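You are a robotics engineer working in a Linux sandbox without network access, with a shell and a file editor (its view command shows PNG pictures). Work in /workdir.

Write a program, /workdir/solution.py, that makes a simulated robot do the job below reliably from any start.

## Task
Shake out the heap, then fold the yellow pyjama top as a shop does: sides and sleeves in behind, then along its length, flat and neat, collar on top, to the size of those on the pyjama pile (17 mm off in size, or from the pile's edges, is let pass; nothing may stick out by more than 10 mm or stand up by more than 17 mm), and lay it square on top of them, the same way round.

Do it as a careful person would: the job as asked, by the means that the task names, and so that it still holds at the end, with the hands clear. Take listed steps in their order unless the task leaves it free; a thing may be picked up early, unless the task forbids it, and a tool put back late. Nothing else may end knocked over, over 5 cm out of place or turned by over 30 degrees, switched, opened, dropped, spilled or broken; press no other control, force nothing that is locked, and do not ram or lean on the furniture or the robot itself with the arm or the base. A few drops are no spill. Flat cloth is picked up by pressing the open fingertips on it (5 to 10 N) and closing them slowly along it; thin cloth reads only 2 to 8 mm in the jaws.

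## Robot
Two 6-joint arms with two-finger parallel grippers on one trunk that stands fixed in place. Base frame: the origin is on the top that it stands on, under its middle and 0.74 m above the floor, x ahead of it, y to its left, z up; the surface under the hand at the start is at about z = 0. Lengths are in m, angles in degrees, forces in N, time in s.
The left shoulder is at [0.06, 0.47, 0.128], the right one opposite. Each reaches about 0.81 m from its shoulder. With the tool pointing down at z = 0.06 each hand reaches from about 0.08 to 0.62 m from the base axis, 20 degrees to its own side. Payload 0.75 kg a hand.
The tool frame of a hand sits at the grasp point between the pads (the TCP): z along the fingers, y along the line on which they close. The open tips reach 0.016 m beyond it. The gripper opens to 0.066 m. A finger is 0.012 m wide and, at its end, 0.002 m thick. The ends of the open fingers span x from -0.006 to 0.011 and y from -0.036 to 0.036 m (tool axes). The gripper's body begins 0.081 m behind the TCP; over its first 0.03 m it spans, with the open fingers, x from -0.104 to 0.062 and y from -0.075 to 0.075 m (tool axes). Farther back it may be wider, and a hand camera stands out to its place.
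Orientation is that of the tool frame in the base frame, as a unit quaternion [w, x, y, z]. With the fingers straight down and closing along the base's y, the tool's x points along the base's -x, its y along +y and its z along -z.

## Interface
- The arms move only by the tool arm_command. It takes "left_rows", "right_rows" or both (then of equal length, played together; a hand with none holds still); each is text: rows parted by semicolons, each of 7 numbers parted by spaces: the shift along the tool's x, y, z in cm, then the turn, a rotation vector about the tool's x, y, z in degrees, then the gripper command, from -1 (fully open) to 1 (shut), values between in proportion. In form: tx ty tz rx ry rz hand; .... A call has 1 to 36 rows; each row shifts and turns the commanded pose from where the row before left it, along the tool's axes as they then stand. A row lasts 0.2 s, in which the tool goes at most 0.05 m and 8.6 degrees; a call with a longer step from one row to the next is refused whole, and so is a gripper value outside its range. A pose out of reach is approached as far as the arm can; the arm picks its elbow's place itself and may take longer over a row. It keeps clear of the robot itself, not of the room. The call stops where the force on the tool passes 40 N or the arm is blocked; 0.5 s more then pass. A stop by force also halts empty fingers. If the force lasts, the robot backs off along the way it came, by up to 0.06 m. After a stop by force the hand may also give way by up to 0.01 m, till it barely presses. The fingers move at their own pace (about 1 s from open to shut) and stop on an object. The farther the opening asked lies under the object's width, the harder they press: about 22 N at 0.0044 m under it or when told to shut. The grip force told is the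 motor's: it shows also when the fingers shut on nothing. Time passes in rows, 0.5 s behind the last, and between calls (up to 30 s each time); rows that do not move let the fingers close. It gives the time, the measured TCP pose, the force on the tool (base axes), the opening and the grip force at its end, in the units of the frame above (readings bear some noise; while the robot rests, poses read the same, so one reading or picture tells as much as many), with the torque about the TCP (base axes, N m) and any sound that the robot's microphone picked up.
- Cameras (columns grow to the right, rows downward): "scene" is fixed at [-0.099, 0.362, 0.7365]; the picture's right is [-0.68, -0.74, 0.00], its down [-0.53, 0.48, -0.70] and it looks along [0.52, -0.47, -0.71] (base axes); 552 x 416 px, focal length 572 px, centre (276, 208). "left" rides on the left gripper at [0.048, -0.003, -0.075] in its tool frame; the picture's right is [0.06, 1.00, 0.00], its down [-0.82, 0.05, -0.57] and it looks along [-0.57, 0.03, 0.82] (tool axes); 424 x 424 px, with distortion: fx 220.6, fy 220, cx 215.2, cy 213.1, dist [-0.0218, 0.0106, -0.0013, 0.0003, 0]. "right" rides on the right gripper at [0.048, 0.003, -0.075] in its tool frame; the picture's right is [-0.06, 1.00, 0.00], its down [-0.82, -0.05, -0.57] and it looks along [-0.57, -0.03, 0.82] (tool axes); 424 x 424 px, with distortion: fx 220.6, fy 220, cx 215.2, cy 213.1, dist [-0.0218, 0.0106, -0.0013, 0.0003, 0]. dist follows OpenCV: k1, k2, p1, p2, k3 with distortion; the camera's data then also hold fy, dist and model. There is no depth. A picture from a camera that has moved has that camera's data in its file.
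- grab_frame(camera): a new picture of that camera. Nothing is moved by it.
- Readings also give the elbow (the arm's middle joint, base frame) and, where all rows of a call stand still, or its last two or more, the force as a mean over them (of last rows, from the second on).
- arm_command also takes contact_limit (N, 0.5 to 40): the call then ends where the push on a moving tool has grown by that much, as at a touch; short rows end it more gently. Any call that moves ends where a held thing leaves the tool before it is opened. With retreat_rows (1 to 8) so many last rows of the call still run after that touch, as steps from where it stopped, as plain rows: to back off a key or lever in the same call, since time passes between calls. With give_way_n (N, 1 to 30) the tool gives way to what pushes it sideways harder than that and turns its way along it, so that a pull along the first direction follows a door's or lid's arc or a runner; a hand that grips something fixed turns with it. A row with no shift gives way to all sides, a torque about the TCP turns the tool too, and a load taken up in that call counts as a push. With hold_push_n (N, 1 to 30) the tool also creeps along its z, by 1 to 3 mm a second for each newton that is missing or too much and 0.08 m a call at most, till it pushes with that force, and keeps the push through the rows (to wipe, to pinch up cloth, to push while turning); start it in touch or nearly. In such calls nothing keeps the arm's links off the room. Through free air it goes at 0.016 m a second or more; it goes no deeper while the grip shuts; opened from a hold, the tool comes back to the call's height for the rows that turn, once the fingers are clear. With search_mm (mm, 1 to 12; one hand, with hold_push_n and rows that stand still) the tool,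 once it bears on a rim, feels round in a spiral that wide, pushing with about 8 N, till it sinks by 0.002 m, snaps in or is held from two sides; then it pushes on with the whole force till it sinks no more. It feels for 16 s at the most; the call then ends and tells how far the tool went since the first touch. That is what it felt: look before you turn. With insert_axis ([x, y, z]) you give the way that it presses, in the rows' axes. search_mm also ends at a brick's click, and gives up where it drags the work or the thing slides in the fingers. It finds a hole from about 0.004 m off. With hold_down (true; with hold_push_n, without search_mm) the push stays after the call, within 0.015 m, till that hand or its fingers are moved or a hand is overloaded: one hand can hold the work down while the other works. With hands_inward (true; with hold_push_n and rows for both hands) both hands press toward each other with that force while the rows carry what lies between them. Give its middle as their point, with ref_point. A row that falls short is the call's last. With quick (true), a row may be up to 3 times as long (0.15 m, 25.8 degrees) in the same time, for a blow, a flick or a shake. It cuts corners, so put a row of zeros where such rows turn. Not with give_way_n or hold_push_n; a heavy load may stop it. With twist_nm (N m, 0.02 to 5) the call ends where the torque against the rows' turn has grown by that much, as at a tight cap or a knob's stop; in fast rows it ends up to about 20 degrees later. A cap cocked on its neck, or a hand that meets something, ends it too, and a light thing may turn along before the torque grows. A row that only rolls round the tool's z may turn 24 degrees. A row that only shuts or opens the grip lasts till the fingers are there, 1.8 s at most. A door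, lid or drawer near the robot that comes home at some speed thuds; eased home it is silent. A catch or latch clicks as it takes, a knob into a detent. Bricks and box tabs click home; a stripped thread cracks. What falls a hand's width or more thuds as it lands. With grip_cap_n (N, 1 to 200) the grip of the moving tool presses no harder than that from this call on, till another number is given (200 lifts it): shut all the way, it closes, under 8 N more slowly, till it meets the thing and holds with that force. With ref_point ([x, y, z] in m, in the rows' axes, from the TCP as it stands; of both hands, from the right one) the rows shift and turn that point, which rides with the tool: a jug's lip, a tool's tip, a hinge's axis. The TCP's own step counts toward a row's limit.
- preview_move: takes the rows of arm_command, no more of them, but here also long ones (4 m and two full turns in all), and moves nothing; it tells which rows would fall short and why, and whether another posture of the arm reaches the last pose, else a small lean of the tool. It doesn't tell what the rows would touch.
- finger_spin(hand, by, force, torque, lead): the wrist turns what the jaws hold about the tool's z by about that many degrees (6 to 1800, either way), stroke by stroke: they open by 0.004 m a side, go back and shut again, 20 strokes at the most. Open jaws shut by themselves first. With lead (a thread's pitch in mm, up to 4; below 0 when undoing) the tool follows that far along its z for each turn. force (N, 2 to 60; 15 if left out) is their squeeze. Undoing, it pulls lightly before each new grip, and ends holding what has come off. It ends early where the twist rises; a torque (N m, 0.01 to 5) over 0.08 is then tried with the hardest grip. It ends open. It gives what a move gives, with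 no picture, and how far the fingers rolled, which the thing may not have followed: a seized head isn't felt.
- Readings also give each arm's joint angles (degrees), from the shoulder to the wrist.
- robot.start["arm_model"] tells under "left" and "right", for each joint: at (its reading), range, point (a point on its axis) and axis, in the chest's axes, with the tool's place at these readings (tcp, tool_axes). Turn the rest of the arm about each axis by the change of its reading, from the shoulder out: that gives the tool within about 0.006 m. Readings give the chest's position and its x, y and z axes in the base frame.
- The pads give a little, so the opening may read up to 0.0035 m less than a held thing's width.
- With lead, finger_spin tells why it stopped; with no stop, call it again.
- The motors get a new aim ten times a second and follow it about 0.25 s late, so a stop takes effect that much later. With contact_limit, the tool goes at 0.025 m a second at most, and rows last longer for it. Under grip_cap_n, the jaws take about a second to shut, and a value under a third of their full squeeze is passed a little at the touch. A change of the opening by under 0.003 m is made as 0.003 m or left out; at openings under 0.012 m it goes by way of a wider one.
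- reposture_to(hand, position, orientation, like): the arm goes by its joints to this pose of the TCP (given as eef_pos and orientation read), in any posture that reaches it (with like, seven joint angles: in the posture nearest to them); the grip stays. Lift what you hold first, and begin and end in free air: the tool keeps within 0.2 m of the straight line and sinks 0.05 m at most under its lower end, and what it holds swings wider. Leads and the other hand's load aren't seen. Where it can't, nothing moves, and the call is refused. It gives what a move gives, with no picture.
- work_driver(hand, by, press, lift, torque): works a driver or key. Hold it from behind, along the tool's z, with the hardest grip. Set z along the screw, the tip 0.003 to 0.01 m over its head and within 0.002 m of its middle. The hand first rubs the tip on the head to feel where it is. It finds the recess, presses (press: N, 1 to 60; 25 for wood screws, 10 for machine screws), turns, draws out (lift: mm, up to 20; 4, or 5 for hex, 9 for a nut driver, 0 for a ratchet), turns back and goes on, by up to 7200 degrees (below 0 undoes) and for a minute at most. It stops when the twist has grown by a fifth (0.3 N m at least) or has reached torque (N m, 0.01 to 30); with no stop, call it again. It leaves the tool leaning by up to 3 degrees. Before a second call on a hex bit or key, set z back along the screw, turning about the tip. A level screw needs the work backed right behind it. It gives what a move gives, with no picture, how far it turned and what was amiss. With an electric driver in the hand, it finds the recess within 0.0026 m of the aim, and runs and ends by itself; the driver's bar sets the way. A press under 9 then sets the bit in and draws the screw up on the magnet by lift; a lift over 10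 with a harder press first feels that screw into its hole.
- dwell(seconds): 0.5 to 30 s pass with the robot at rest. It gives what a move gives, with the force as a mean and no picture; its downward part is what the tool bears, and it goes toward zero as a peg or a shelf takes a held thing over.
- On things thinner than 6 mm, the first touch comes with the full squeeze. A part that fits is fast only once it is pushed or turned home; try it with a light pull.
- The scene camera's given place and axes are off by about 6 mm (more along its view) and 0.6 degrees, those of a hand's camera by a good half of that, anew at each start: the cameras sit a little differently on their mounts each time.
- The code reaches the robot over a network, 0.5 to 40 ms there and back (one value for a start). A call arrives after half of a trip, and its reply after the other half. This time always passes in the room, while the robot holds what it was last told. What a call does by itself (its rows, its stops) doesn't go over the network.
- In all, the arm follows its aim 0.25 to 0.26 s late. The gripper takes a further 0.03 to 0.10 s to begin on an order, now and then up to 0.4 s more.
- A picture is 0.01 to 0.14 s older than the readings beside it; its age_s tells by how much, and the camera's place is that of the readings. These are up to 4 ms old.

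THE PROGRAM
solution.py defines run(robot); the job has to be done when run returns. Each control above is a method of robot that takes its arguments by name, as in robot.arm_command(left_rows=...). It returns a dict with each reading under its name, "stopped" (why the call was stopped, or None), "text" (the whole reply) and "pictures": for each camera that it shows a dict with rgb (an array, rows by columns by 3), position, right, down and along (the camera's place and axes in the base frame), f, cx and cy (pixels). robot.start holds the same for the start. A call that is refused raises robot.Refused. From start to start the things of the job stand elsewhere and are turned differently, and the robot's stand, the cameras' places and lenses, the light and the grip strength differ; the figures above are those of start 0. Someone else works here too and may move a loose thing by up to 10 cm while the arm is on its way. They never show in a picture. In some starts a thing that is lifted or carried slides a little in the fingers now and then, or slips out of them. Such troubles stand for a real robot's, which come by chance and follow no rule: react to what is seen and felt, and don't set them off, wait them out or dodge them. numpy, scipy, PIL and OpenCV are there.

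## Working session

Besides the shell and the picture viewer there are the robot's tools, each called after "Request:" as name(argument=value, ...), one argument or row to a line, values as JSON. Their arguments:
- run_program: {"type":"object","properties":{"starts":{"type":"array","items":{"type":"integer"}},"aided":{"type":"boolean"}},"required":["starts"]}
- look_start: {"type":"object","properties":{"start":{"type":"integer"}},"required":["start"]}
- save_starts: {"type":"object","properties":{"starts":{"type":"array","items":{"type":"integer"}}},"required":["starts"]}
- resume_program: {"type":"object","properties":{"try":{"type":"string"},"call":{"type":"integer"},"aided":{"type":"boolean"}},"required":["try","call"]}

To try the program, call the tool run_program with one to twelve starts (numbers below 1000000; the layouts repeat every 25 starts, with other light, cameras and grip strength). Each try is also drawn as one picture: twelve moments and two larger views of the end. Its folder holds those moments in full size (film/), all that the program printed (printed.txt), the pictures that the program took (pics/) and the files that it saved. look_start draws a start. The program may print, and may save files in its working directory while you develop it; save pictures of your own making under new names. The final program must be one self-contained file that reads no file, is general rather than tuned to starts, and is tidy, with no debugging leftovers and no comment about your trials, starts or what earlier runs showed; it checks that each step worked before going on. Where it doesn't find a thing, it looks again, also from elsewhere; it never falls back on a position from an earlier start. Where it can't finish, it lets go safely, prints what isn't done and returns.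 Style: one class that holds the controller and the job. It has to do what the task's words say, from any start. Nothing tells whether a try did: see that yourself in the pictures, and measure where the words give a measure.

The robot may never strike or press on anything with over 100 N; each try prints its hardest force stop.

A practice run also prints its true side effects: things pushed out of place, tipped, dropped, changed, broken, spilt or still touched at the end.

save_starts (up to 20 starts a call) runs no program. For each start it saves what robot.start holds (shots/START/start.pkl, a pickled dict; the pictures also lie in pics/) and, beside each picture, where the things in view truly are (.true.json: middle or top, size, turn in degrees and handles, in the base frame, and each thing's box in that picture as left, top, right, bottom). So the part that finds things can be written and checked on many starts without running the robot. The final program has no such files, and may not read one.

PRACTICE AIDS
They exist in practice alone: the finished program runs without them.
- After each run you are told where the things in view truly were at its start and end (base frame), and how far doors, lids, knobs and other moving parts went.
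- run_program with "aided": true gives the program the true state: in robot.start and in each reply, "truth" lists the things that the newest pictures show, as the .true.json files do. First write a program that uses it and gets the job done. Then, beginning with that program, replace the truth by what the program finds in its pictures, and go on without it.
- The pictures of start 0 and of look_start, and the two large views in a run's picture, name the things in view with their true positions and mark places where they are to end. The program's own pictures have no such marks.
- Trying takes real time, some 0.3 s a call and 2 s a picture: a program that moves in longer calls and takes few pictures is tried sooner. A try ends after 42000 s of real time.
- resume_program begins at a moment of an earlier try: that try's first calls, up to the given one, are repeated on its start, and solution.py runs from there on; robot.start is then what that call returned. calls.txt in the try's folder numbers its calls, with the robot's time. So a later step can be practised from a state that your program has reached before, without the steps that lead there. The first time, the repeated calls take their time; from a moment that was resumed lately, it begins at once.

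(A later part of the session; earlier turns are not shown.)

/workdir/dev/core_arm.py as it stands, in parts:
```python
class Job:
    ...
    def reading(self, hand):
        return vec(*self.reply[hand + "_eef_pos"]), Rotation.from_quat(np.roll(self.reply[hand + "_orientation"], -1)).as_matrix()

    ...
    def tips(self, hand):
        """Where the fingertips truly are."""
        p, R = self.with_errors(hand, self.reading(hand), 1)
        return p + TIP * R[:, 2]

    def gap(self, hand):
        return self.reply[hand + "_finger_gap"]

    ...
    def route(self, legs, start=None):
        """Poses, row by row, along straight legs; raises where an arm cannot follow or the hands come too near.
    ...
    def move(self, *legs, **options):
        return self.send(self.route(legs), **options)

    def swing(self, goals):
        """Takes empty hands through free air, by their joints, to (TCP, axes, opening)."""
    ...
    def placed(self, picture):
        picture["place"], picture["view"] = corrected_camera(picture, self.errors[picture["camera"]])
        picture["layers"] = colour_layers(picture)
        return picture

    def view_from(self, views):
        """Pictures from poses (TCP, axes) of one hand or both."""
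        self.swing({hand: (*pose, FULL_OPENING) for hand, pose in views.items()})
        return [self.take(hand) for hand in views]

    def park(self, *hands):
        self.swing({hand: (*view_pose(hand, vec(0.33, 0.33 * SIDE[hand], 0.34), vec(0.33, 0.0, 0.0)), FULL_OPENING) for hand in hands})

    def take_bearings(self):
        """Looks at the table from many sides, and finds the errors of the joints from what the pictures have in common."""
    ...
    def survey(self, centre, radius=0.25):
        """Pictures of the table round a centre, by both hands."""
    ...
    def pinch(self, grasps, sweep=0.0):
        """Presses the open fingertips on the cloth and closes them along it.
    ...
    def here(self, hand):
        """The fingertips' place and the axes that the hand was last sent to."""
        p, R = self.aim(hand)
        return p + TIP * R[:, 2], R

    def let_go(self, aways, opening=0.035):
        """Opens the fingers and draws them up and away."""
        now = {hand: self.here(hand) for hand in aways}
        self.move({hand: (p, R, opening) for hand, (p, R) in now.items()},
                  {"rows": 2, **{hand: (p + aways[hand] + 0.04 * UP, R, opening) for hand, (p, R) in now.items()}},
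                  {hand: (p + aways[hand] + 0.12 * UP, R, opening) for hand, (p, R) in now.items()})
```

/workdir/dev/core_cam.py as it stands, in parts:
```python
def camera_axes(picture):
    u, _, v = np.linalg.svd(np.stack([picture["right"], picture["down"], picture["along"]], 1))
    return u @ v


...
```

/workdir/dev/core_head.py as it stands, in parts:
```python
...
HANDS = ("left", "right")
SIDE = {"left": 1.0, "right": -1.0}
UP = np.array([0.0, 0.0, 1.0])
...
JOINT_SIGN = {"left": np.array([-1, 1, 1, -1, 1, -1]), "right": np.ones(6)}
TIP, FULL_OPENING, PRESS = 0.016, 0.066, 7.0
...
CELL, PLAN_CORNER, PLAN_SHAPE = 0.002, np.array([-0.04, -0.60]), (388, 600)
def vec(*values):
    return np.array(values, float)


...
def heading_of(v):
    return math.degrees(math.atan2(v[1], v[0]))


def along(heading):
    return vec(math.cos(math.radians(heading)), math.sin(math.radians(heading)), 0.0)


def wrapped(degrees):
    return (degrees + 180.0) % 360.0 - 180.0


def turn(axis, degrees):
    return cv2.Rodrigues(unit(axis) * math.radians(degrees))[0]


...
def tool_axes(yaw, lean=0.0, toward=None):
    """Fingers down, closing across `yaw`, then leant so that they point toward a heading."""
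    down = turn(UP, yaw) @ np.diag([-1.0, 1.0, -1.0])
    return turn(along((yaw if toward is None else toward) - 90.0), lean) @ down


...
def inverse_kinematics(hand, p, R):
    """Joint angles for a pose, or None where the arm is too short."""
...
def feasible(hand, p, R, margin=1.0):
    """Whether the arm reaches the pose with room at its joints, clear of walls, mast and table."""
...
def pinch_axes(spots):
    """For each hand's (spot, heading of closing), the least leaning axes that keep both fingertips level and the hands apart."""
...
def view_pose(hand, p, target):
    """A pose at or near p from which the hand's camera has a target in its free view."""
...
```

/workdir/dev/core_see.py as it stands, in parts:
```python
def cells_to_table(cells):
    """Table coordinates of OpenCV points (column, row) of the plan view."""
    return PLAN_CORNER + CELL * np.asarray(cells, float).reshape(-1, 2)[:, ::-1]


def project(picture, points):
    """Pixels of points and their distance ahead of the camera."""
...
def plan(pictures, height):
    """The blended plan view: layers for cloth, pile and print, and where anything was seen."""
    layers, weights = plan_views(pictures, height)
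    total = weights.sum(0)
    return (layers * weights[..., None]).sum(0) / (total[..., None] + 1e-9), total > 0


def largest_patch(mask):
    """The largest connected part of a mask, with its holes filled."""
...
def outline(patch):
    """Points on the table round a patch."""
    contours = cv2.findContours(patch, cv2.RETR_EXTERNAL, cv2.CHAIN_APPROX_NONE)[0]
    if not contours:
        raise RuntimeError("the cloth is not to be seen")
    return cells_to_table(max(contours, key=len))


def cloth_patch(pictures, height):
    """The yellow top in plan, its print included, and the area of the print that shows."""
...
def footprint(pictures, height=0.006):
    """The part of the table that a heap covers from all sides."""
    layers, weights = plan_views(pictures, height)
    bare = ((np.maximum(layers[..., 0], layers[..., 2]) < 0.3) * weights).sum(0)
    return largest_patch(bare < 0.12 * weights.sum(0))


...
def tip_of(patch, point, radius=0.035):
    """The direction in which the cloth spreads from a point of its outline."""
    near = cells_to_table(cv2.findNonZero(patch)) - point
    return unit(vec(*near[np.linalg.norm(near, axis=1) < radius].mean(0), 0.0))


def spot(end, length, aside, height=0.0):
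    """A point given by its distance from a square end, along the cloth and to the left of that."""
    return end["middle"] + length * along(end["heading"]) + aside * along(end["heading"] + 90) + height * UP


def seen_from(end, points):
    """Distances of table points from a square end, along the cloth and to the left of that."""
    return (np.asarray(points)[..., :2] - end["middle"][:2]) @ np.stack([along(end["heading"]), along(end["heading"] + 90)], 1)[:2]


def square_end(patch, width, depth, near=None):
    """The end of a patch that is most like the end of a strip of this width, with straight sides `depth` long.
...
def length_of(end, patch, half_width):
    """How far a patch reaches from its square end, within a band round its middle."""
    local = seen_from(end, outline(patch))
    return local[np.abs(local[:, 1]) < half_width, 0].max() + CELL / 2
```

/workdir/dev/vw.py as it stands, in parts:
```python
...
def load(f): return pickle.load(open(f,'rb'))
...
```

View /workdir/pics/v.png

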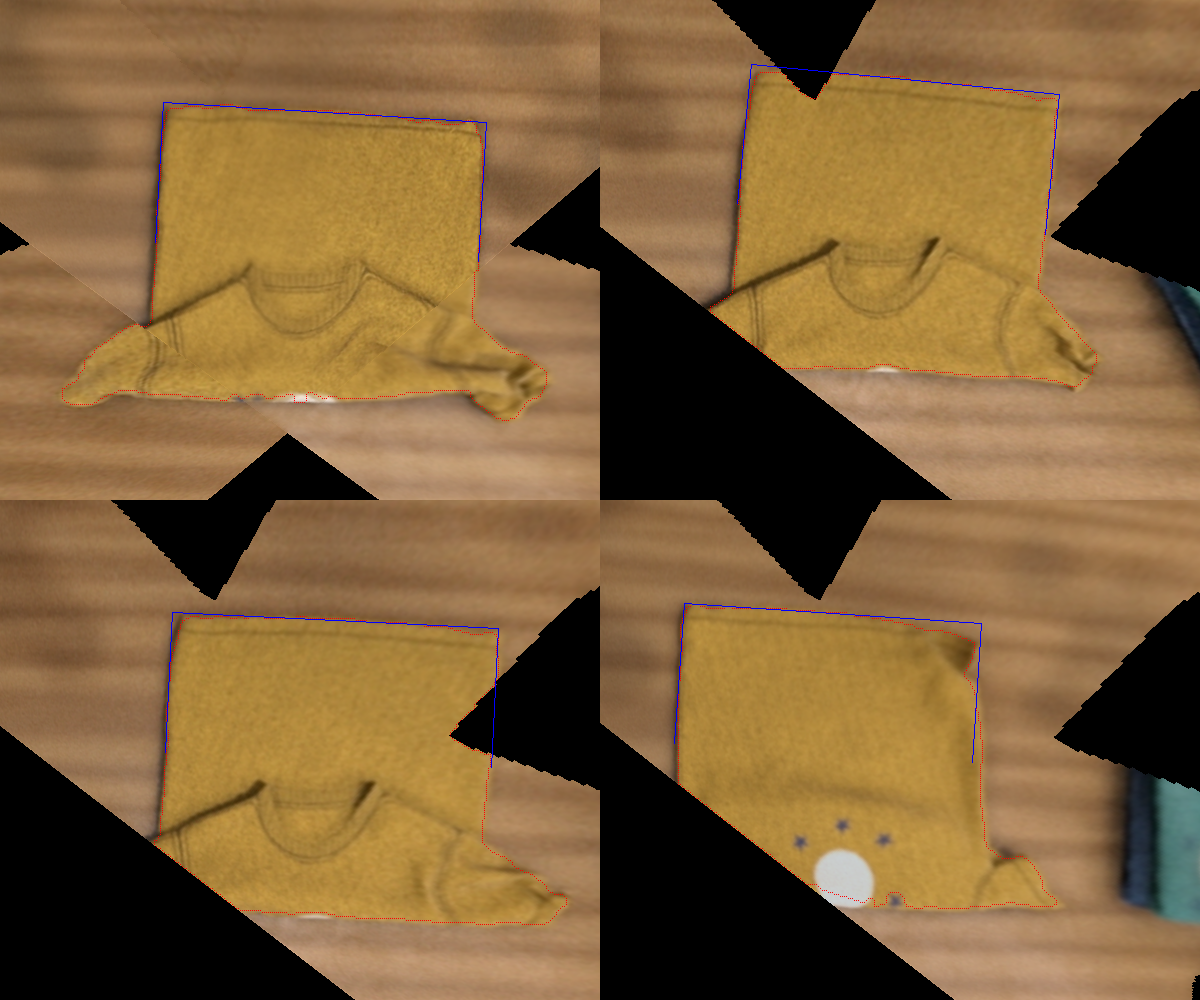

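```bash
cd /workdir; cat > dev/x1.py <<'E'
    # ---- experiment

    def pile(self, pictures):
        layers = plan(pictures, 0.04)[0]
        patch = largest_patch(layers[..., 1] > 0.5)
        centre = cells_to_table(cv2.findNonZero(patch)).mean(0)
        moon = cells_to_table(cv2.findNonZero(patch * (layers[..., 2] > 0.5).astype(np.uint8))).mean(0)
        end = square_end(patch, 0.18, 0.17, heading_of(centre - moon))
        end["length"], end["outline"] = length_of(end, patch, 0.09), outline(patch)
        return end

    def pair(self, centre, span, axes, opening=0.0, **more):
        return {**more, **{hand: (vec(*centre) + SIDE[hand] * span / 2 * along(90), axes[hand], opening) for hand in HANDS}}

    def shake(self, x, y, z, span, axes):
        self.move(*(self.pair((x + dx, y, z), span, axes, pace=0.15) for dx in (0.06, -0.06, 0.06, -0.06, 0.0)), quick=True)

    def spread_heap(self, pictures):
        patch = footprint(pictures)
        hull = cv2.convexHull(outline(patch).astype(np.float32)).reshape(-1, 2).astype(float)
        ends = sorted(max(itertools.combinations(hull, 2), key=lambda two: np.linalg.norm(two[0] - two[1])), key=lambda p: -p[1])
        inward = {hand: tip_of(patch, end) for hand, end in zip(HANDS, ends)}
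        spots = {hand: vec(*end, 0) + 0.022 * inward[hand] for hand, end in zip(HANDS, ends)}
        axes = pinch_axes({hand: (spots[hand], heading_of(inward[hand]) + 90) for hand in HANDS})
        self.note("ends", ends, inward)
        if not self.pinch({hand: (spots[hand], axes[hand], 0.042, inward[hand]) for hand in HANDS}):
            self.note("NOT HELD")
        axes = {hand: turn(UP, 90 - heading_of(ends[0] - ends[1])) @ axes[hand] for hand in HANDS}
        y = 0.04
        self.move({"rows": 2, **{hand: (self.here(hand)[0] + 0.06 * UP, self.here(hand)[1], 0.0) for hand in HANDS}},
                  self.pair((0.33, y, 0.25), 0.30, axes), self.pair((0.38, y, 0.45), 0.36 if self.v["feel"] else 0.44, axes))
        if self.v["feel"]:
            self.move(self.pair((0.38, y, 0.45), 0.45, axes), contact_limit=8)
        self.shake(0.38, y, 0.45, 0.44, axes)
        self.move(self.pair((0.58, y, 0.38), 0.44, axes), self.pair((0.55, y, 0.31), 0.44, axes), self.pair((0.21, y, 0.02), 0.44, axes))
        self.let_go({hand: 0.03 * SIDE[hand] * along(90) for hand in HANDS})

    def lay_by_hem(self, end, face_up, pile):
        far = abs(end["heading"]) > 90
        sides = {"left": -1 if far else 1, "right": 1 if far else -1}
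        inward, half = along(end["heading"]), end["width"] / 2 - 0.018
        spots = {hand: spot(end, 0.005, sides[hand] * half) for hand in HANDS}
        axes = pinch_axes({hand: (spots[hand], end["heading"]) for hand in HANDS})
        if not self.pinch({hand: (spots[hand], axes[hand], 0.04, inward) for hand in HANDS}, self.v["sweep"]):
            self.note("NOT HELD")
        axes = {hand: turn(UP, 90 - heading_of(spots["left"] - spots["right"])) @ axes[hand] for hand in HANDS}
        far = far != face_up
        beside = pile["outline"][np.abs(pile["outline"][:, 0] - (0.22 if far else 0.44)) < 0.14]
        y, span = max(0.025, beside[:, 1].max(initial=-1) + 0.29), 2 * half
        x0, x1, way = (0.085, 0.53, 1) if far else (0.595, 0.135, -1)
        self.move({"rows": 2, **{hand: (self.here(hand)[0] + 0.05 * UP, self.here(hand)[1], 0.0) for hand in HANDS}},
                  self.pair((0.3 if far else 0.45, y, 0.48), span, axes))
        self.glance("hang")
        if self.v["shake"]:
            self.shake(0.3 if far else 0.45, y, 0.48, span, axes)
        self.move(self.pair((x0, y, 0.46), span, axes, rows=7), self.pair((x0 + way * 0.03, y, 0.41), span, axes, rows=2),
                  self.pair((x1 - way * 0.03, y, 0.035), span, axes, pace=0.04), self.pair((x1, y, 0.008), span, axes, rows=2))
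        self.glance("down")
        self.let_go({hand: 0.02 * way * along(0) for hand in HANDS})
        return 180.0 if far else 0.0

    def arc(self, start, goal, R, rise):
        return [(start + (goal - start) * (1 - math.cos(a)) / 2 + rise * math.sin(a) * UP, R, 0.0) for a in np.linspace(0, math.pi, 6)[1:]]

    def flip_point(self, hand, end, length, aside, side, tag):
        """aside: distance of the inner finger from the middle line"""
        inward = -side * along(end["heading"] + 90)
        centre = spot(end, length, side * (aside + 0.02))
        R = pinch_axes({hand: (centre, heading_of(inward))})[hand]
        if not self.pinch({hand: (centre, R, 0.04, inward)}, self.v["sweep"]):
            self.note("NOT HELD")
        self.glance(tag + "_held", hand)
        return R

    def fold_side(self, end, side):
        hand = "left" if spot(end, 0, side)[1] > end["middle"][1] else "right"
        self.park(*HANDS)
        fold = 0.0945 + 0.003
        for part in self.v["order"]:
            if part == "s":
                cuff = max((seen_from(end, vec(*p)) for p in self.truth()["own_corners"][2:]), key=lambda q: side * q[1])
                length, aside = cuff[0] - 0.008, abs(cuff[1]) - 0.02
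                nominal = vec(end["length"] - 0.11, 0.225)
                self.note("cuff", cuff, nominal)
            else:
                length, aside = 0.02, end["width"] / 2 - 0.022
                nominal = vec(length, aside)
            R = self.flip_point(hand, end, length, aside, side, part)
            legs, start = [], self.here(hand)[0] * (1, 1, 0)
            if np.linalg.norm(nominal - (length, aside)) > 0.03:
                length, aside = nominal
                start = spot(end, length, side * aside, 0.015)
                legs = [(self.here(hand)[0] + 0.025 * UP, R, 0.0), (start, R, 0.0)]
            legs += self.arc(start, spot(end, length, side * (2 * fold - aside), 0.012), R, 0.5 * (aside - fold) + 0.015)
            self.move(*({hand: leg} for leg in legs), {hand: legs[-1]})
            self.glance(part + "_put", hand)
            self.let_go({hand: -0.01 * side * along(end["heading"] + 90)})
            self.glance(part + "_free", hand)

    def fold_length(self, end):
        far = abs(end["heading"]) > 90
        sides = {"left": -1 if far else 1, "right": 1 if far else -1}
        half = end["width"] / 2 - 0.028
        spots = {hand: spot(end, 0.006, sides[hand] * half) for hand in HANDS}
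        axes = pinch_axes({hand: (spots[hand], end["heading"]) for hand in HANDS})
        if not self.pinch({hand: (spots[hand], axes[hand], 0.044, along(end["heading"])) for hand in HANDS}, self.v["sweep"]):
            self.note("NOT HELD")
        self.glance("hem_held")
        goal = end["length"] - 0.022 - 0.028
        arcs = {hand: self.arc(self.here(hand)[0], spot(end, goal, sides[hand] * half, 0.018), axes[hand], 0.12) for hand in HANDS}
        self.move(*({"pace": 0.04, **{hand: arcs[hand][k] for hand in HANDS}} for k in (0, 1, 2, 3, 4, 4)))
        self.glance("hem_put")
        self.let_go({hand: 0.015 * along(end["heading"]) for hand in HANDS})

    def carry(self, pack, pile):
        mode, hand = self.v["carry"], "right"
        L, W = pack["length"], pack["width"]
        middle = spot(pile, pile["length"] / 2, 0)
        if mode == "fold":
            inset, opening, size, out, out2 = 0.03, 0.048, L, pack["heading"] + 180, pile["heading"] + 180
        elif mode == "open":
            inset, opening, size, out, out2 = 0.065, 0.06, L, pack["heading"], pile["heading"]
        else:
            inset, opening, size, out, out2 = 0.03, 0.048, W, pack["heading"] + 90, pile["heading"] - 90
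        n, n2, hang = along(out), along(out2), size - inset
        centre = spot(pack, L / 2, 0) + (size / 2 - inset + opening / 2) * n
        goal = middle + (size / 2 - inset) * n2
        first, top = pinch_axes({hand: (centre, out)})[hand], 0.042
        self.park(*HANDS)
        twist = wrapped(out2 - out - 180)
        for R, twist in itertools.product((first, first @ turn(UP, 180)), (twist, twist - math.copysign(360, twist))):
            lifted = centre - 0.7 * hang * n + (hang + top + 0.04) * UP
            over = goal - (hang + 0.035) * n2 + (hang + top + 0.03) * UP
            level = turn(UP, twist) @ tool_axes(heading_of(R[:, 1]) - 90)
            legs = [{"rows": 2, hand: (centre - 0.02 * n + 0.05 * UP, R, 0.0)}, {hand: (lifted, R, 0.0)}]
            legs += [{"pace": 0.04, hand: (lifted + s * (over - lifted), turn(UP, s * twist) @ tool_axes(heading_of(R[:, 1]) - 90), 0.0)} for s in (1 / 3, 2 / 3, 1)]
            down = [{"pace": 0.03, hand: (goal - 0.025 * n2 + (top + 0.035) * UP, level, 0.0)}, {"rows": 2, hand: (goal + (top + 0.008) * UP, level, 0.0)}]
            try:
                if not feasible(hand, centre - TIP * R[:, 2], R): continue
                self.route(legs + down, {hand: (centre - TIP * R[:, 2], R, 0.0)})
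                break
            except RuntimeError as e:
                self.note("carry option", e)
        if not self.pinch({hand: (centre, R, opening, -n)}, self.v["sweep"]):
            self.note("NOT HELD")
        self.glance("pack_held")
        self.move(*legs[:2]); self.glance("pack_up")
        self.swing({"left": (*view_pose("left", vec(0.3, 0.0, 0.3), middle + 0.1 * UP), FULL_OPENING)}) if False else None
        self.move(*legs[2:]); self.glance("pack_over")
        self.move(*down); self.glance("pack_down")
        self.let_go({hand: 0.01 * n2})

    def look_at_pile(self, centre):
        pictures = []
        for offset in ((-0.1, 0.0), (0.0, 0.09), (-0.02, -0.1), (0.05, 0.0)):
            pictures += self.view_from({"right": view_pose("right", vec(centre[0] + offset[0], centre[1] + offset[1], 0.32), vec(*centre[:2], 0.04))})
        return [self.placed(p) for p in pictures]

    def work(self):
        pictures = self.take_bearings()
        self.note("errors", {c: np.degrees(e[:6]).round(1) for c, e in self.errors.items()})
        pile = self.pile(pictures)
        pile = self.pile(self.keep("pile", self.look_at_pile(spot(pile, 0.11, 0))))
        self.note("pile", {k: v for k, v in pile.items() if k != "outline"}, spot(pile, pile["length"] / 2, 0))
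        self.spread_heap(pictures + self.keep("heap", self.survey((0.29, 0.05), 0.12)))
        patch, white = cloth_patch(self.keep("lay1", self.survey((0.34, 0.04))), 0.002)
        end = square_end(patch, 0.325, 0.14); self.note("end", end, white.sum() * CELL ** 2)
        near = self.lay_by_hem(end, white.sum() * CELL ** 2 > 0.001, pile)
        patch, white = cloth_patch(self.keep("lay2", self.survey((0.34, 0.04))), 0.002)
        end = square_end(patch, 0.325, 0.22, near); end["length"] = length_of(end, patch, 0.085); self.note("end", end, white.sum() * CELL ** 2)
        for side in (1, -1):
            self.fold_side(end, side)
            patch, white = cloth_patch(self.keep(f"side{side}", self.survey(spot(end, 0.21, 0), 0.2)), 0.005)
        strip = square_end(patch, 0.19, 0.3, near); strip["length"] = length_of(strip, patch, 0.085); self.note("strip", strip)
        self.fold_length(strip)
        patch, white = cloth_patch(self.keep("pack", self.survey(spot(end, 0.32, 0), 0.13)), 0.008)
        pack = square_end(patch, 0.19, 0.17, near); pack["length"] = length_of(pack, patch, 0.085); self.note("pack", pack)
        self.carry(pack, pile)
        self.keep("final", self.look_at_pile(spot(pile, 0.11, 0)))
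        self.park(*HANDS)

E
cat > dev/devrun.py <<'E'

import pickle, time, traceback
KEYS = {0.3538: 0, 0.2828: 1, 0.2896: 2, 0.3096: 3, 0.2728: 4, 0.3109: 5, 0.2957: 6, 0.3384: 7, 0.3044: 8, 0.2927: 9, 0.302: 10, 0.3157: 11}


class Dev(Job):
    def __init__(self, robot):
        super().__init__(robot)
        self.log, self.t0, self.n, self.last_truth, self.calls = open("log.txt", "a"), time.time(), 0, None, 0
        np.set_printoptions(precision=4, suppress=True, linewidth=250, legacy="1.25")

    def note(self, *things):
        print(f"[{self.reply['time_s']:.1f} {time.time() - self.t0:.0f} #{self.calls}]", *things, file=self.log, flush=True)

    def truth(self):
        return self.last_truth

    def see_truth(self, reply):
        for t in reply.get("truth") or []:
            if "yellow" in t["name"]: self.last_truth = t

    def send(self, paths, **options):
        stopped = super().send(paths, **options)
        self.calls += 1
        self.see_truth(self.reply)
        self.note("  ", len(next(iter(paths.values()))), options or "", *(f"{h[0]} {self.tips(h).round(3)} e{(1000 * (self.reading(h)[0] - self.sent[h][0])).round()} F{self.reply[h + '_force']} g{self.gap(h)}" for h in paths), stopped or "")
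        return stopped

    def take(self, camera):
        reply = self.robot.grab_frame(camera=camera); self.calls += 1
        self.see_truth(reply)
        robot, self.robot = self.robot, type("R", (), {"grab_frame": staticmethod(lambda camera: reply)})
        picture = super().take(camera)
        self.robot = robot
        return picture

    def keep(self, tag, pictures):
        self.n += 1
        pickle.dump(dict(pics=[{k: v for k, v in p.items() if k != "layers"} for p in pictures], truth=self.last_truth, errors=self.errors), open(f"k{self.n:03d}_{tag}.pkl", "wb"))
        self.note("KEEP", self.n, tag, {k: v for k, v in (self.last_truth or {}).items() if k not in ("name", "box")})
        return pictures

    def glance(self, tag, hand=None):
        self.keep("g_" + tag, [self.take(c) for c in ("scene",) + HANDS])


def run(robot):
    job = Dev(robot)
    s = KEYS[min(KEYS, key=lambda k: abs(k - robot.start["left_eef_pos"][0]))]
    job.v = variant(s); job.note(s, job.v)
    try:
        job.work()
    except Exception as e:
        job.note(traceback.format_exc()); print("failed", e)
    print(s, "real", round(time.time() - job.t0))
E
cat > dev/v1.py <<'E'

def variant(s):
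    return dict(feel=s % 4 == 1, sweep=float(s % 2), shake=s % 3 != 0, order="cs" if s in (3, 4, 8) else "sc",
                carry={0: "fold", 1: "fold", 3: "fold", 4: "open", 6: "open", 7: "fold", 10: "open", 2: "fold", 5: "fold", 8: "side", 9: "side", 11: "side"}[s])
E
cat > dev/fake2.py <<'E'
"""kinematic stand-in with a flat painted world"""
import pickle, sys, os, glob, json, numpy as np, cv2
from scipy.spatial.transform import Rotation as Rot
src = open('/workdir/solution.py').read(); ns = {}; exec(src, ns); globals().update({k: v for k, v in ns.items() if not k.startswith('__')})
def shirt(kind, hem, heading):
    e = {"middle": vec(*hem, 0), "heading": heading}
    h = {"flat": [(0, .162), (.25, .162), (.245, .22), (.33, .265), (.375, .155), (.43, .058), (.41, 0)],
         "flop": [(0, .162), (.2, .162), (.26, .24), (.28, .22), (.28, 0)], "strip": [(0, .095), (.41, .095), (.43, .058), (.41, 0)],
         "pack": [(.205, .095), (.41, .095), (.43, .058), (.41, 0)]}[kind]
    P = np.array([spot(e, *q) for q in h + [(a, -b) for a, b in h[::-1]]])
    return P, [spot(e, .015, .15), spot(e, .015, -.15), spot(e, .32, -.25), spot(e, .32, .25)]
class Fake:
    class Refused(Exception): pass
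    def __init__(s, n):
        s.start = pickle.load(open(f'/workdir/shots/{n}/start.pkl', 'rb')); s.cur = dict(s.start); s.t = 0; s.n = n
        s.P = {h: (np.array(s.start[h + '_eef_pos']), Rot.from_quat(np.roll(s.start[h + '_orientation'], -1))) for h in HANDS}
        s.mount = {}
        for h in HANDS:
            p, R = s.P[h]; pic = s.start['pictures'][h]; s.mount[h] = (R.inv().apply(pic['position'] - p), R.inv().as_matrix() @ camera_axes(pic))
        for f in glob.glob(f'/workdir/shots/{n}/pics/*.true.json'):
            for t in json.load(open(f))['things']:
                if 'folded' in t['name'] and t['centre'][2] > 0.025: s.pile = t
        s.B = n % 25 in (2, 5, 8, 9, 11, 12, 20, 21, 23); s.releases = 0; s.closed = False; s.low = 9; s.gap = 9
    def arm_command(s, quick=False, **kw):
        for h in HANDS:
            if h + '_rows' not in kw: continue
            p, R = s.P[h]; rows = [np.array(r.split(), float) for r in kw[h + '_rows'].split(';')]; k = 3 if quick else 1
            assert len(rows) <= 36
            for r in rows:
                assert np.linalg.norm(r[:3]) <= 5.0 * k and np.linalg.norm(r[3:6]) <= 8.6 * k and abs(r[6]) <= 1, r
                p = p + R.apply(r[:3] / 100); R = R * Rot.from_rotvec(r[3:6], degrees=True)
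                if s.t > 3 and not feasible(h, p, R.as_matrix(), -0.5): print('infeasible', s.t, h, p.round(3), inverse_kinematics(h, p, R.as_matrix()))
            if 'hold_push_n' in kw: p = p + R.apply([0, 0, 0.008])
            s.P[h] = (p, R); s.cur[h + '_eef_pos'] = list(p); s.cur[h + '_orientation'] = list(np.roll(R.as_quat(), 1)); s.cur[h + '_finger_gap'] = max(0.004, 0.033 * (1 - r[6]))
            if 'hold_push_n' in kw: s.P[h] = (p + R.apply([0, 0, 0.005]), R)
            q = inverse_kinematics(h, p, R.as_matrix()) * JOINT_SIGN[h]; s.cur[h + '_joint angles'] = list(np.insert(q, 2, 0))
        closed = any(s.cur[h + '_finger_gap'] < 0.005 for h in HANDS); s.releases += s.closed and not closed; s.closed = closed
        s.t += 0.5 + 0.2 * len(rows); s.cur['time_s'] = s.t; s.cur['stopped'] = None
        return dict(s.cur)
    def world(s):
        k = s.releases; hem, hd = ((0.11, 0.04), 2) if s.B else ((0.555, 0.04), 178)
        if k == 0: return np.array([(.2, .07, 0), (.224, .156, 0), (.33, .14, 0), (.39, .02, 0), (.344, -.056, 0), (.25, -.03, 0)]), [vec(0, 0, 0)] * 4, None
        if k == 1: return (*shirt('flop', (0.49, 0.03), 176), vec(0.25, 0.04, 0) if s.B else None)
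        return (*shirt('flat' if k < 6 else 'strip' if k == 6 else 'pack', hem, hd), None)
    def grab_frame(s, camera):
        pic = dict(s.start['pictures'][camera])
        if camera in HANDS:
            p, R = s.P[camera]; pic['position'] = p + R.apply(s.mount[camera][0]); pic['right'], pic['down'], pic['along'] = (R.as_matrix() @ s.mount[camera][1]).T
        pic['place'], pic['view'] = np.array(pic['position']), camera_axes(pic)
        im = np.zeros_like(pic['rgb']); im[:] = (165, 120, 78)
        def fill(P, c):
            P = np.vstack([np.linspace(a, b, 20) for a, b in zip(P, np.roll(P, -1, 0))]); cv2.fillPoly(im, [np.round(project(pic, P)[0] * 8).astype('i4')], c, cv2.LINE_AA, 3)
        disc = lambda c: np.array([c + 0.03 * along(a) for a in range(0, 360, 20)])
        P, own, moon = s.world(); fill(P, (175, 138, 58))
        if moon is not None: fill(disc(moon), (220, 220, 215))
        e = {"middle": vec(*s.pile['centre'][:2], 0.04), "heading": s.pile['yaw'] + 90}
        fill(np.array([spot(e, *q) for q in ((-.11, .09), (.095, .09), (.11, .055), (.095, 0), (.11, -.055), (.095, -.09), (-.11, -.09))]), (60, 130, 120)); fill(disc(spot(e, -0.04, 0)), (220, 220, 215))
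        pic['rgb'] = im; s.t += 0.05
        return dict(s.cur, pictures={camera: pic}, truth=[dict(name='yellow', own_corners=[list(p) for p in own])])
if __name__ == '__main__':
    ns['calibrate'] = lambda pics: ({c: np.zeros(12) for c in HANDS + ('scene',)}, {c: 9999 for c in HANDS + ('scene',)})
    for n in sys.argv[1:]:
        os.system(f'rm -rf /tmp/fk{n}; mkdir -p /tmp/fk{n}'); os.chdir(f'/tmp/fk{n}')
        r = Fake(int(n)); ns['run'](r); print('sim time', round(r.t), 'releases', r.releases)
E
cat dev/core_head.py dev/core_cam.py dev/core_see.py dev/core_arm.py dev/x1.py dev/devrun.py dev/v1.py > solution.py; python3 dev/fake2.py 0 2; cut -c1-230 /tmp/fk0/log.txt | tail -n +34 | grep -v KEEP
```

```text
infeasible 169.8000000000002 left [0.193 0.259 0.33 ] [-44.0252 -26.9894  98.7722 -17.2704  95.7676  10.4932]
infeasible 169.8000000000002 left [0.189 0.29  0.326] [-33.7186 -34.2937 105.6997 -23.1991  94.8173  16.4925]
infeasible 169.8000000000002 left [0.18  0.312 0.32 ] [-23.4116 -41.598  112.627  -29.1279  93.8673  22.492 ]
0 real 4
sim time 199 releases 8
failed the cloth lies where the hands cannot pinch it
2 real 3
sim time 155 releases 6
[58.7 2 #63]    4  r [ 0.381 -0.366  0.301] e[ 0. -0. -0.] F[-0.1, 0.1, 1.0] g0.066 
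[58.7 2 #64] pile {'middle': array([ 0.2634, -0.3739,  0.    ]), 'heading': 2.018262816738087, 'width': 0.18227133932905656, 'fit': 0.9999221, 'length': 0.22188582199595835} [ 0.3742 -0.37    0.    ]
[60.7 2 #65]    7  l [0.245 0.215 0.305] e[-0. -0. -0.] F[0.8, 0.4, 0.9] g0.066 r [ 0.245 -0.115  0.305] e[ 0. -0. -0.] F[-0.1, 0.1, 1.0] g0.066 
[61.9 2 #68]    3  l [0.294 0.212 0.306] e[-0.  0. -0.] F[0.8, 0.4, 0.9] g0.066 r [ 0.295 -0.112  0.306] e[-0. -0. -0.] F[-0.1, 0.1, 1.0] g0.066 
[61.9 2 #70] ends [array([0.224, 0.152]), array([ 0.344, -0.052])] {'left': array([ 0.628 , -0.7782,  0.    ]), 'right': array([-0.3925,  0.9197,  0.    ])}
[65.7 2 #71]    16  l [0.238 0.135 0.13 ] e[ 0. -0. -0.] F[0.8, 0.4, 0.9] g0.0419991 r [ 0.335 -0.032  0.13 ] e[-0. -0. -0.] F[-0.1, 0.1, 1.0] g0.0419991 
[67.0 2 #72]    4  l [0.238 0.135 0.008] e[ 0. -0. -0.] F[0.8, 0.4, 0.9] g0.0419991 r [ 0.336 -0.034  0.008] e[-0. -0. -0.] F[-0.1, 0.1, 1.0] g0.0419991 
[68.9 2 #73]    7 {'hold_push_n': 7.0} l [ 0.238  0.135 -0.   ] e[ 0. -0. -8.] F[0.8, 0.4, 0.9] g0.004 r [ 0.335 -0.032 -0.   ] e[-1.  3. -8.] F[-0.1, 0.1, 1.0] g0.004 
[71.8 2 #74]    12  l [0.38 0.26 0.45] e[-0. -0. -0.] F[0.8, 0.4, 0.9] g0.004 r [ 0.38 -0.18  0.45] e[-0. -0. -0.] F[-0.1, 0.1, 1.0] g0.004 
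[73.3 2 #75]    5 {'quick': True} l [0.38 0.26 0.45] e[-0.  0. -0.] F[0.8, 0.4, 0.9] g0.004 r [ 0.38 -0.18  0.45] e[ 0. -0. -0.] F[-0.1, 0.1, 1.0] g0.004 
[77.4 2 #76]    18  l [0.21 0.26 0.02] e[ 0. -0. -0.] F[0.8, 0.4, 0.9] g0.004 r [ 0.21 -0.18  0.02] e[-0. -0. -0.] F[-0.1, 0.1, 1.0] g0.004 
[78.9 2 #77]    5  l [0.21 0.29 0.14] e[-0.  0. -0.] F[0.8, 0.4, 0.9] g0.034999800000000005 r [ 0.21 -0.21  0.14] e[-0. -0. -0.] F[-0.1, 0.1, 1.0] g0.034999800000000005 
[83.4 2 #78]    20  l [0.258 0.221 0.374] e[-0.  0.  0.] F[0.8, 0.4, 0.9] g0.066 r [ 0.256 -0.152  0.373] e[-0. -0. -0.] F[-0.1, 0.1, 1.0] g0.066 
[84.8 2 #81]    4  l [0.371 0.202 0.386] e[-0.  0.  0.] F[0.8, 0.4, 0.9] g0.066 r [ 0.371 -0.122  0.386] e[-0. -0. -0.] F[-0.1, 0.1, 1.0] g0.066 
[84.8 3 #83] end {'middle': array([0.4914, 0.03  , 0.    ]), 'heading': 176.01578829130938, 'width': 0.32704589518596944, 'fit': 0.9999087} 0.0
[87.2 3 #84]    9  l [0.497 0.176 0.13 ] e[ 0. -0.  0.] F[0.8, 0.4, 0.9] g0.0399993 r [ 0.476 -0.115  0.13 ] e[-0. -0. -0.] F[-0.1, 0.1, 1.0] g0.0399993 
[88.5 3 #85]    4  l [0.497 0.176 0.008] e[ 0. -0.  0.] F[0.8, 0.4, 0.9] g0.0399993 r [ 0.476 -0.115  0.008] e[-0. -0. -0.] F[-0.1, 0.1, 1.0] g0.0399993 
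[90.4 3 #86]    7 {'hold_push_n': 7.0} l [0.497 0.175 0.   ] e[ 0. -0. -8.] F[0.8, 0.4, 0.9] g0.004 r [ 0.476 -0.115 -0.   ] e[-0. -0. -8.] F[-0.1, 0.1, 1.0] g0.004 
[93.5 3 #87]    13  l [0.3   0.171 0.48 ] e[-0.  0. -0.] F[0.8, 0.4, 0.9] g0.004 r [ 0.3   -0.121  0.48 ] e[-0. -0. -0.] F[-0.1, 0.1, 1.0] g0.004 
[99.1 3 #91]    25  l [0.53  0.171 0.008] e[ 0. -0.  0.] F[0.8, 0.4, 0.9] g0.004 r [ 0.53  -0.121  0.008] e[-0. -0.  0.] F[-0.1, 0.1, 1.0] g0.004 
[100.8 3 #95]    5  l [0.55  0.171 0.128] e[ 0. -0.  0.] F[0.8, 0.4, 0.9] g0.034999800000000005 r [ 0.55  -0.121  0.128] e[-0. -0.  0.] F[-0.1, 0.1, 1.0] g0.034999800000000005 
[103.1 3 #96]    9  l [0.258 0.221 0.374] e[-0.  0. -0.] F[0.8, 0.4, 0.9] g0.066 r [ 0.256 -0.152  0.373] e[-0. -0.  0.] F[-0.1, 0.1, 1.0] g0.066 
[104.5 3 #99]    4  l [0.371 0.202 0.386] e[-0.  0.  0.] F[0.8, 0.4, 0.9] g0.066 r [ 0.371 -0.122  0.386] e[-0. -0.  0.] F[-0.1, 0.1, 1.0] g0.066 
[104.5 3 #101] end {'middle': array([0.5564, 0.04  , 0.    ]), 'heading': 178.01514470035738, 'width': 0.3272887349918511, 'fit': 0.99990535, 'length': 0.43183743460547974} 0.0
[106.1 3 #102]    5  l [0.328 0.319 0.328] e[-0.  0. -0.] F[0.8, 0.4, 0.9] g0.066 r [ 0.328 -0.319  0.328] e[-0. -0.  0.] F[-0.1, 0.1, 1.0] g0.066 
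[106.1 3 #102] cuff [0.3215 0.2499] [0.3218 0.225 ]
[108.4 3 #103]    8  r [ 0.234 -0.199  0.13 ] e[-0. -0.  0.] F[-0.1, 0.1, 1.0] g0.0399993 
[109.7 3 #104]    4  r [ 0.234 -0.199  0.008] e[-0. -0.  0.] F[-0.1, 0.1, 1.0] g0.0399993 
[111.6 3 #105]    7 {'hold_push_n': 7.0} r [ 0.234 -0.199  0.   ] e[-0. -0. -8.] F[-0.1, 0.1, 1.0] g0.004 
[114.4 3 #109]    11  r [0.244 0.086 0.012] e[-0. -0.  0.] F[-0.1, 0.1, 1.0] g0.004 
[116.1 3 #113]    5  r [0.245 0.096 0.132] e[-0. -0.  0.] F[-0.1, 0.1, 1.0] g0.034999800000000005 
[118.3 3 #117]    8  r [ 0.531 -0.121  0.13 ] e[-0. -0. -0.] F[-0.1, 0.1, 1.0] g0.0399993 
[119.6 3 #118]    4  r [ 0.53  -0.121  0.008] e[-0. -0. -0.] F[-0.1, 0.1, 1.0] g0.0399993 
[121.5 3 #119]    7 {'hold_push_n': 7.0} r [ 0.531 -0.121 -0.   ] e[ 1. -0. -8.] F[-0.1, 0.1, 1.0] g0.004 
[123.4 3 #123]    6  r [ 0.535 -0.013  0.012] e[-0. -0. -0.] F[-0.1, 0.1, 1.0] g0.004 
[125.0 3 #127]    5  r [ 0.535 -0.003  0.132] e[-0. -0. -0.] F[-0.1, 0.1, 1.0] g0.034999800000000005 
[127.5 3 #131]    9  l [0.279 0.22  0.379] e[-0.  0.  0.] F[0.8, 0.4, 0.9] g0.066 r [ 0.272 -0.143  0.373] e[ 0. -0.  0.] F[-0.1, 0.1, 1.0] g0.066 
[128.7 3 #134]    3  l [0.367 0.21  0.386] e[-0.  0.  0.] F[0.8, 0.4, 0.9] g0.066 r [ 0.361 -0.122  0.383] e[ 0. -0.  0.] F[-0.1, 0.1, 1.0] g0.066 
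[130.5 3 #137]    5  l [0.328 0.319 0.328] e[-0. -0. -0.] F[0.8, 0.4, 0.9] g0.066 r [ 0.328 -0.319  0.328] e[ 0. -0.  0.] F[-0.1, 0.1, 1.0] g0.066 
[130.5 3 #137] cuff [ 0.3213 -0.2501] [0.3218 0.225 ]
[132.6 3 #138]    7  l [0.252 0.301 0.13 ] e[ 0. -0. -0.] F[0.8, 0.4, 0.9] g0.0399993 
[133.9 3 #139]    4  l [0.252 0.301 0.008] e[ 0. -0. -0.] F[0.8, 0.4, 0.9] g0.0399993 
[135.8 3 #140]    7 {'hold_push_n': 7.0} l [ 0.252  0.301 -0.   ] e[ 0. -0. -8.] F[0.8, 0.4, 0.9] g0.004 
[138.6 3 #144]    11  l [0.242 0.016 0.012] e[ 0. -0.  0.] F[0.8, 0.4, 0.9] g0.004 
[140.3 3 #148]    5  l [0.242 0.006 0.132] e[ 0. -0.  0.] F[0.8, 0.4, 0.9] g0.034999800000000005 
[142.5 3 #152]    8  l [0.542 0.202 0.13 ] e[ 0. -0.  0.] F[0.8, 0.4, 0.9] g0.0399993 
[143.8 3 #153]    4  l [0.542 0.202 0.008] e[ 0. -0.  0.] F[0.8, 0.4, 0.9] g0.0399993 
[145.7 3 #154]    7 {'hold_push_n': 7.0} l [0.542 0.202 0.   ] e[ 0. -0. -8.] F[0.8, 0.4, 0.9] g0.004 
[147.6 3 #158]    6  l [0.538 0.094 0.012] e[ 0. -0.  0.] F[0.8, 0.4, 0.9] g0.004 
[149.3 3 #162]    5  l [0.538 0.084 0.132] e[ 0. -0.  0.] F[0.8, 0.4, 0.9] g0.034999800000000005 
[151.7 3 #166]    9  l [0.279 0.22  0.379] e[ 0.  0. -0.] F[0.8, 0.4, 0.9] g0.066 r [ 0.272 -0.143  0.373] e[ 0. -0.  0.] F[-0.1, 0.1, 1.0] g0.066 
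[152.9 3 #169]    3  l [0.367 0.21  0.386] e[-0.  0. -0.] F[0.8, 0.4, 0.9] g0.066 r [ 0.361 -0.122  0.383] e[ 0. -0.  0.] F[-0.1, 0.1, 1.0] g0.066 
[152.9 4 #171] strip {'middle': array([0.5547, 0.0398, 0.    ]), 'heading': 177.94269391210923, 'width': 0.19466763259100767, 'fit': 0.9998482, 'length': 0.43006533022495075}
[156.7 4 #172]    16  l [0.551 0.109 0.13 ] e[ 0. -0.  0.] F[0.8, 0.4, 0.9] g0.0439989 r [ 0.546 -0.029  0.13 ] e[ 0. -0.  0.] F[-0.1, 0.1, 1.0] g0.0439989 
[158.2 4 #173]    5  l [0.551 0.111 0.008] e[ 0. -0.  0.] F[0.8, 0.4, 0.9] g0.0439989 r [ 0.546 -0.033  0.007] e[ 0. -0.  0.] F[-0.1, 0.1, 1.0] g0.0439989 
[160.1 4 #174]    7 {'hold_push_n': 7.0} l [0.551 0.109 0.   ] e[-0. -2. -8.] F[0.8, 0.4, 0.9] g0.004 r [ 0.546 -0.029  0.   ] e[ 0.  4. -7.] F[-0.1, 0.1, 1.0] g0.004 
[163.8 4 #178]    15  l [0.177 0.123 0.018] e[ 0. -0. -0.] F[0.8, 0.4, 0.9] g0.004 r [ 0.172 -0.016  0.018] e[-0. -0. -0.] F[-0.1, 0.1, 1.0] g0.004 
[165.4 4 #182]    5  l [0.162 0.123 0.138] e[ 0. -0. -0.] F[0.8, 0.4, 0.9] g0.034999800000000005 r [ 0.157 -0.015  0.138] e[ 0. -0. -0.] F[-0.1, 0.1, 1.0] g0.034999800000000005 
[169.7 4 #183]    19  l [0.19  0.217 0.315] e[ 0. -0. -0.] F[0.8, 0.4, 0.9] g0.066 r [ 0.19  -0.115  0.315] e[-0. -0. -0.] F[-0.1, 0.1, 1.0] g0.066 
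[171.3 4 #186]    5  l [0.167 0.323 0.29 ] e[ 0. -0. -0.] F[0.8, 0.4, 0.9] g0.066 r [ 0.243 -0.111  0.316] e[-0. -0. -0.] F[-0.1, 0.1, 1.0] g0.066 
[171.3 4 #188] pack {'middle': array([0.3486, 0.0473, 0.    ]), 'heading': 178.0136534121482, 'width': 0.19779622715119133, 'fit': 0.9998661, 'length': 0.22195606676553684}
[173.1 4 #189]    6  l [0.328 0.319 0.328] e[ 0.  0. -0.] F[0.8, 0.4, 0.9] g0.066 r [ 0.328 -0.319  0.328] e[-0. -0. -0.] F[-0.1, 0.1, 1.0] g0.066 
[176.2 4 #190]    11  r [0.343 0.048 0.13 ] e[-0. -0. -0.] F[-0.1, 0.1, 1.0] g0.0479985 
[177.5 4 #191]    4  r [0.343 0.047 0.008] e[-0. -0. -0.] F[-0.1, 0.1, 1.0] g0.0479985 
[179.4 4 #192]    7 {'hold_push_n': 7.0} r [ 0.343  0.048 -0.   ] e[ 0.  1. -8.] F[-0.1, 0.1, 1.0] g0.004 
[181.7 4 #196]    8  r [0.208 0.052 0.274] e[ 0. -0. -0.] F[-0.1, 0.1, 1.0] g0.004 
[185.3 4 #200]    15  r [ 0.52  -0.365  0.264] e[-0. -0. -0.] F[-0.1, 0.1, 1.0] g0.004 
[188.4 4 #204]    12  r [ 0.293 -0.373  0.05 ] e[-0. -0. -0.] F[-0.1, 0.1, 1.0] g0.004 
[190.0 4 #208]    5  r [ 0.283 -0.373  0.17 ] e[-0. -0. -0.] F[-0.1, 0.1, 1.0] g0.034999800000000005 
[192.3 4 #209]    9  r [ 0.277 -0.371  0.305] e[-0. -0. -0.] F[-0.1, 0.1, 1.0] g0.066 
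[193.5 4 #211]    3  r [ 0.345 -0.293  0.302] e[-0. -0. -0.] F[-0.1, 0.1, 1.0] g0.066 
[195.4 4 #213]    7  r [ 0.353 -0.465  0.305] e[-0. -0. -0.] F[-0.1, 0.1, 1.0] g0.066 
[196.8 4 #215]    4  r [ 0.381 -0.366  0.301] e[-0. -0. -0.] F[-0.1, 0.1, 1.0] g0.066 
[198.5 4 #217]    6  l [0.328 0.319 0.328] e[ 0.  0. -0.] F[0.8, 0.4, 0.9] g0.066 r [ 0.328 -0.319  0.328] e[-0. -0. -0.] F[-0.1, 0.1, 1.0] g0.066 
```

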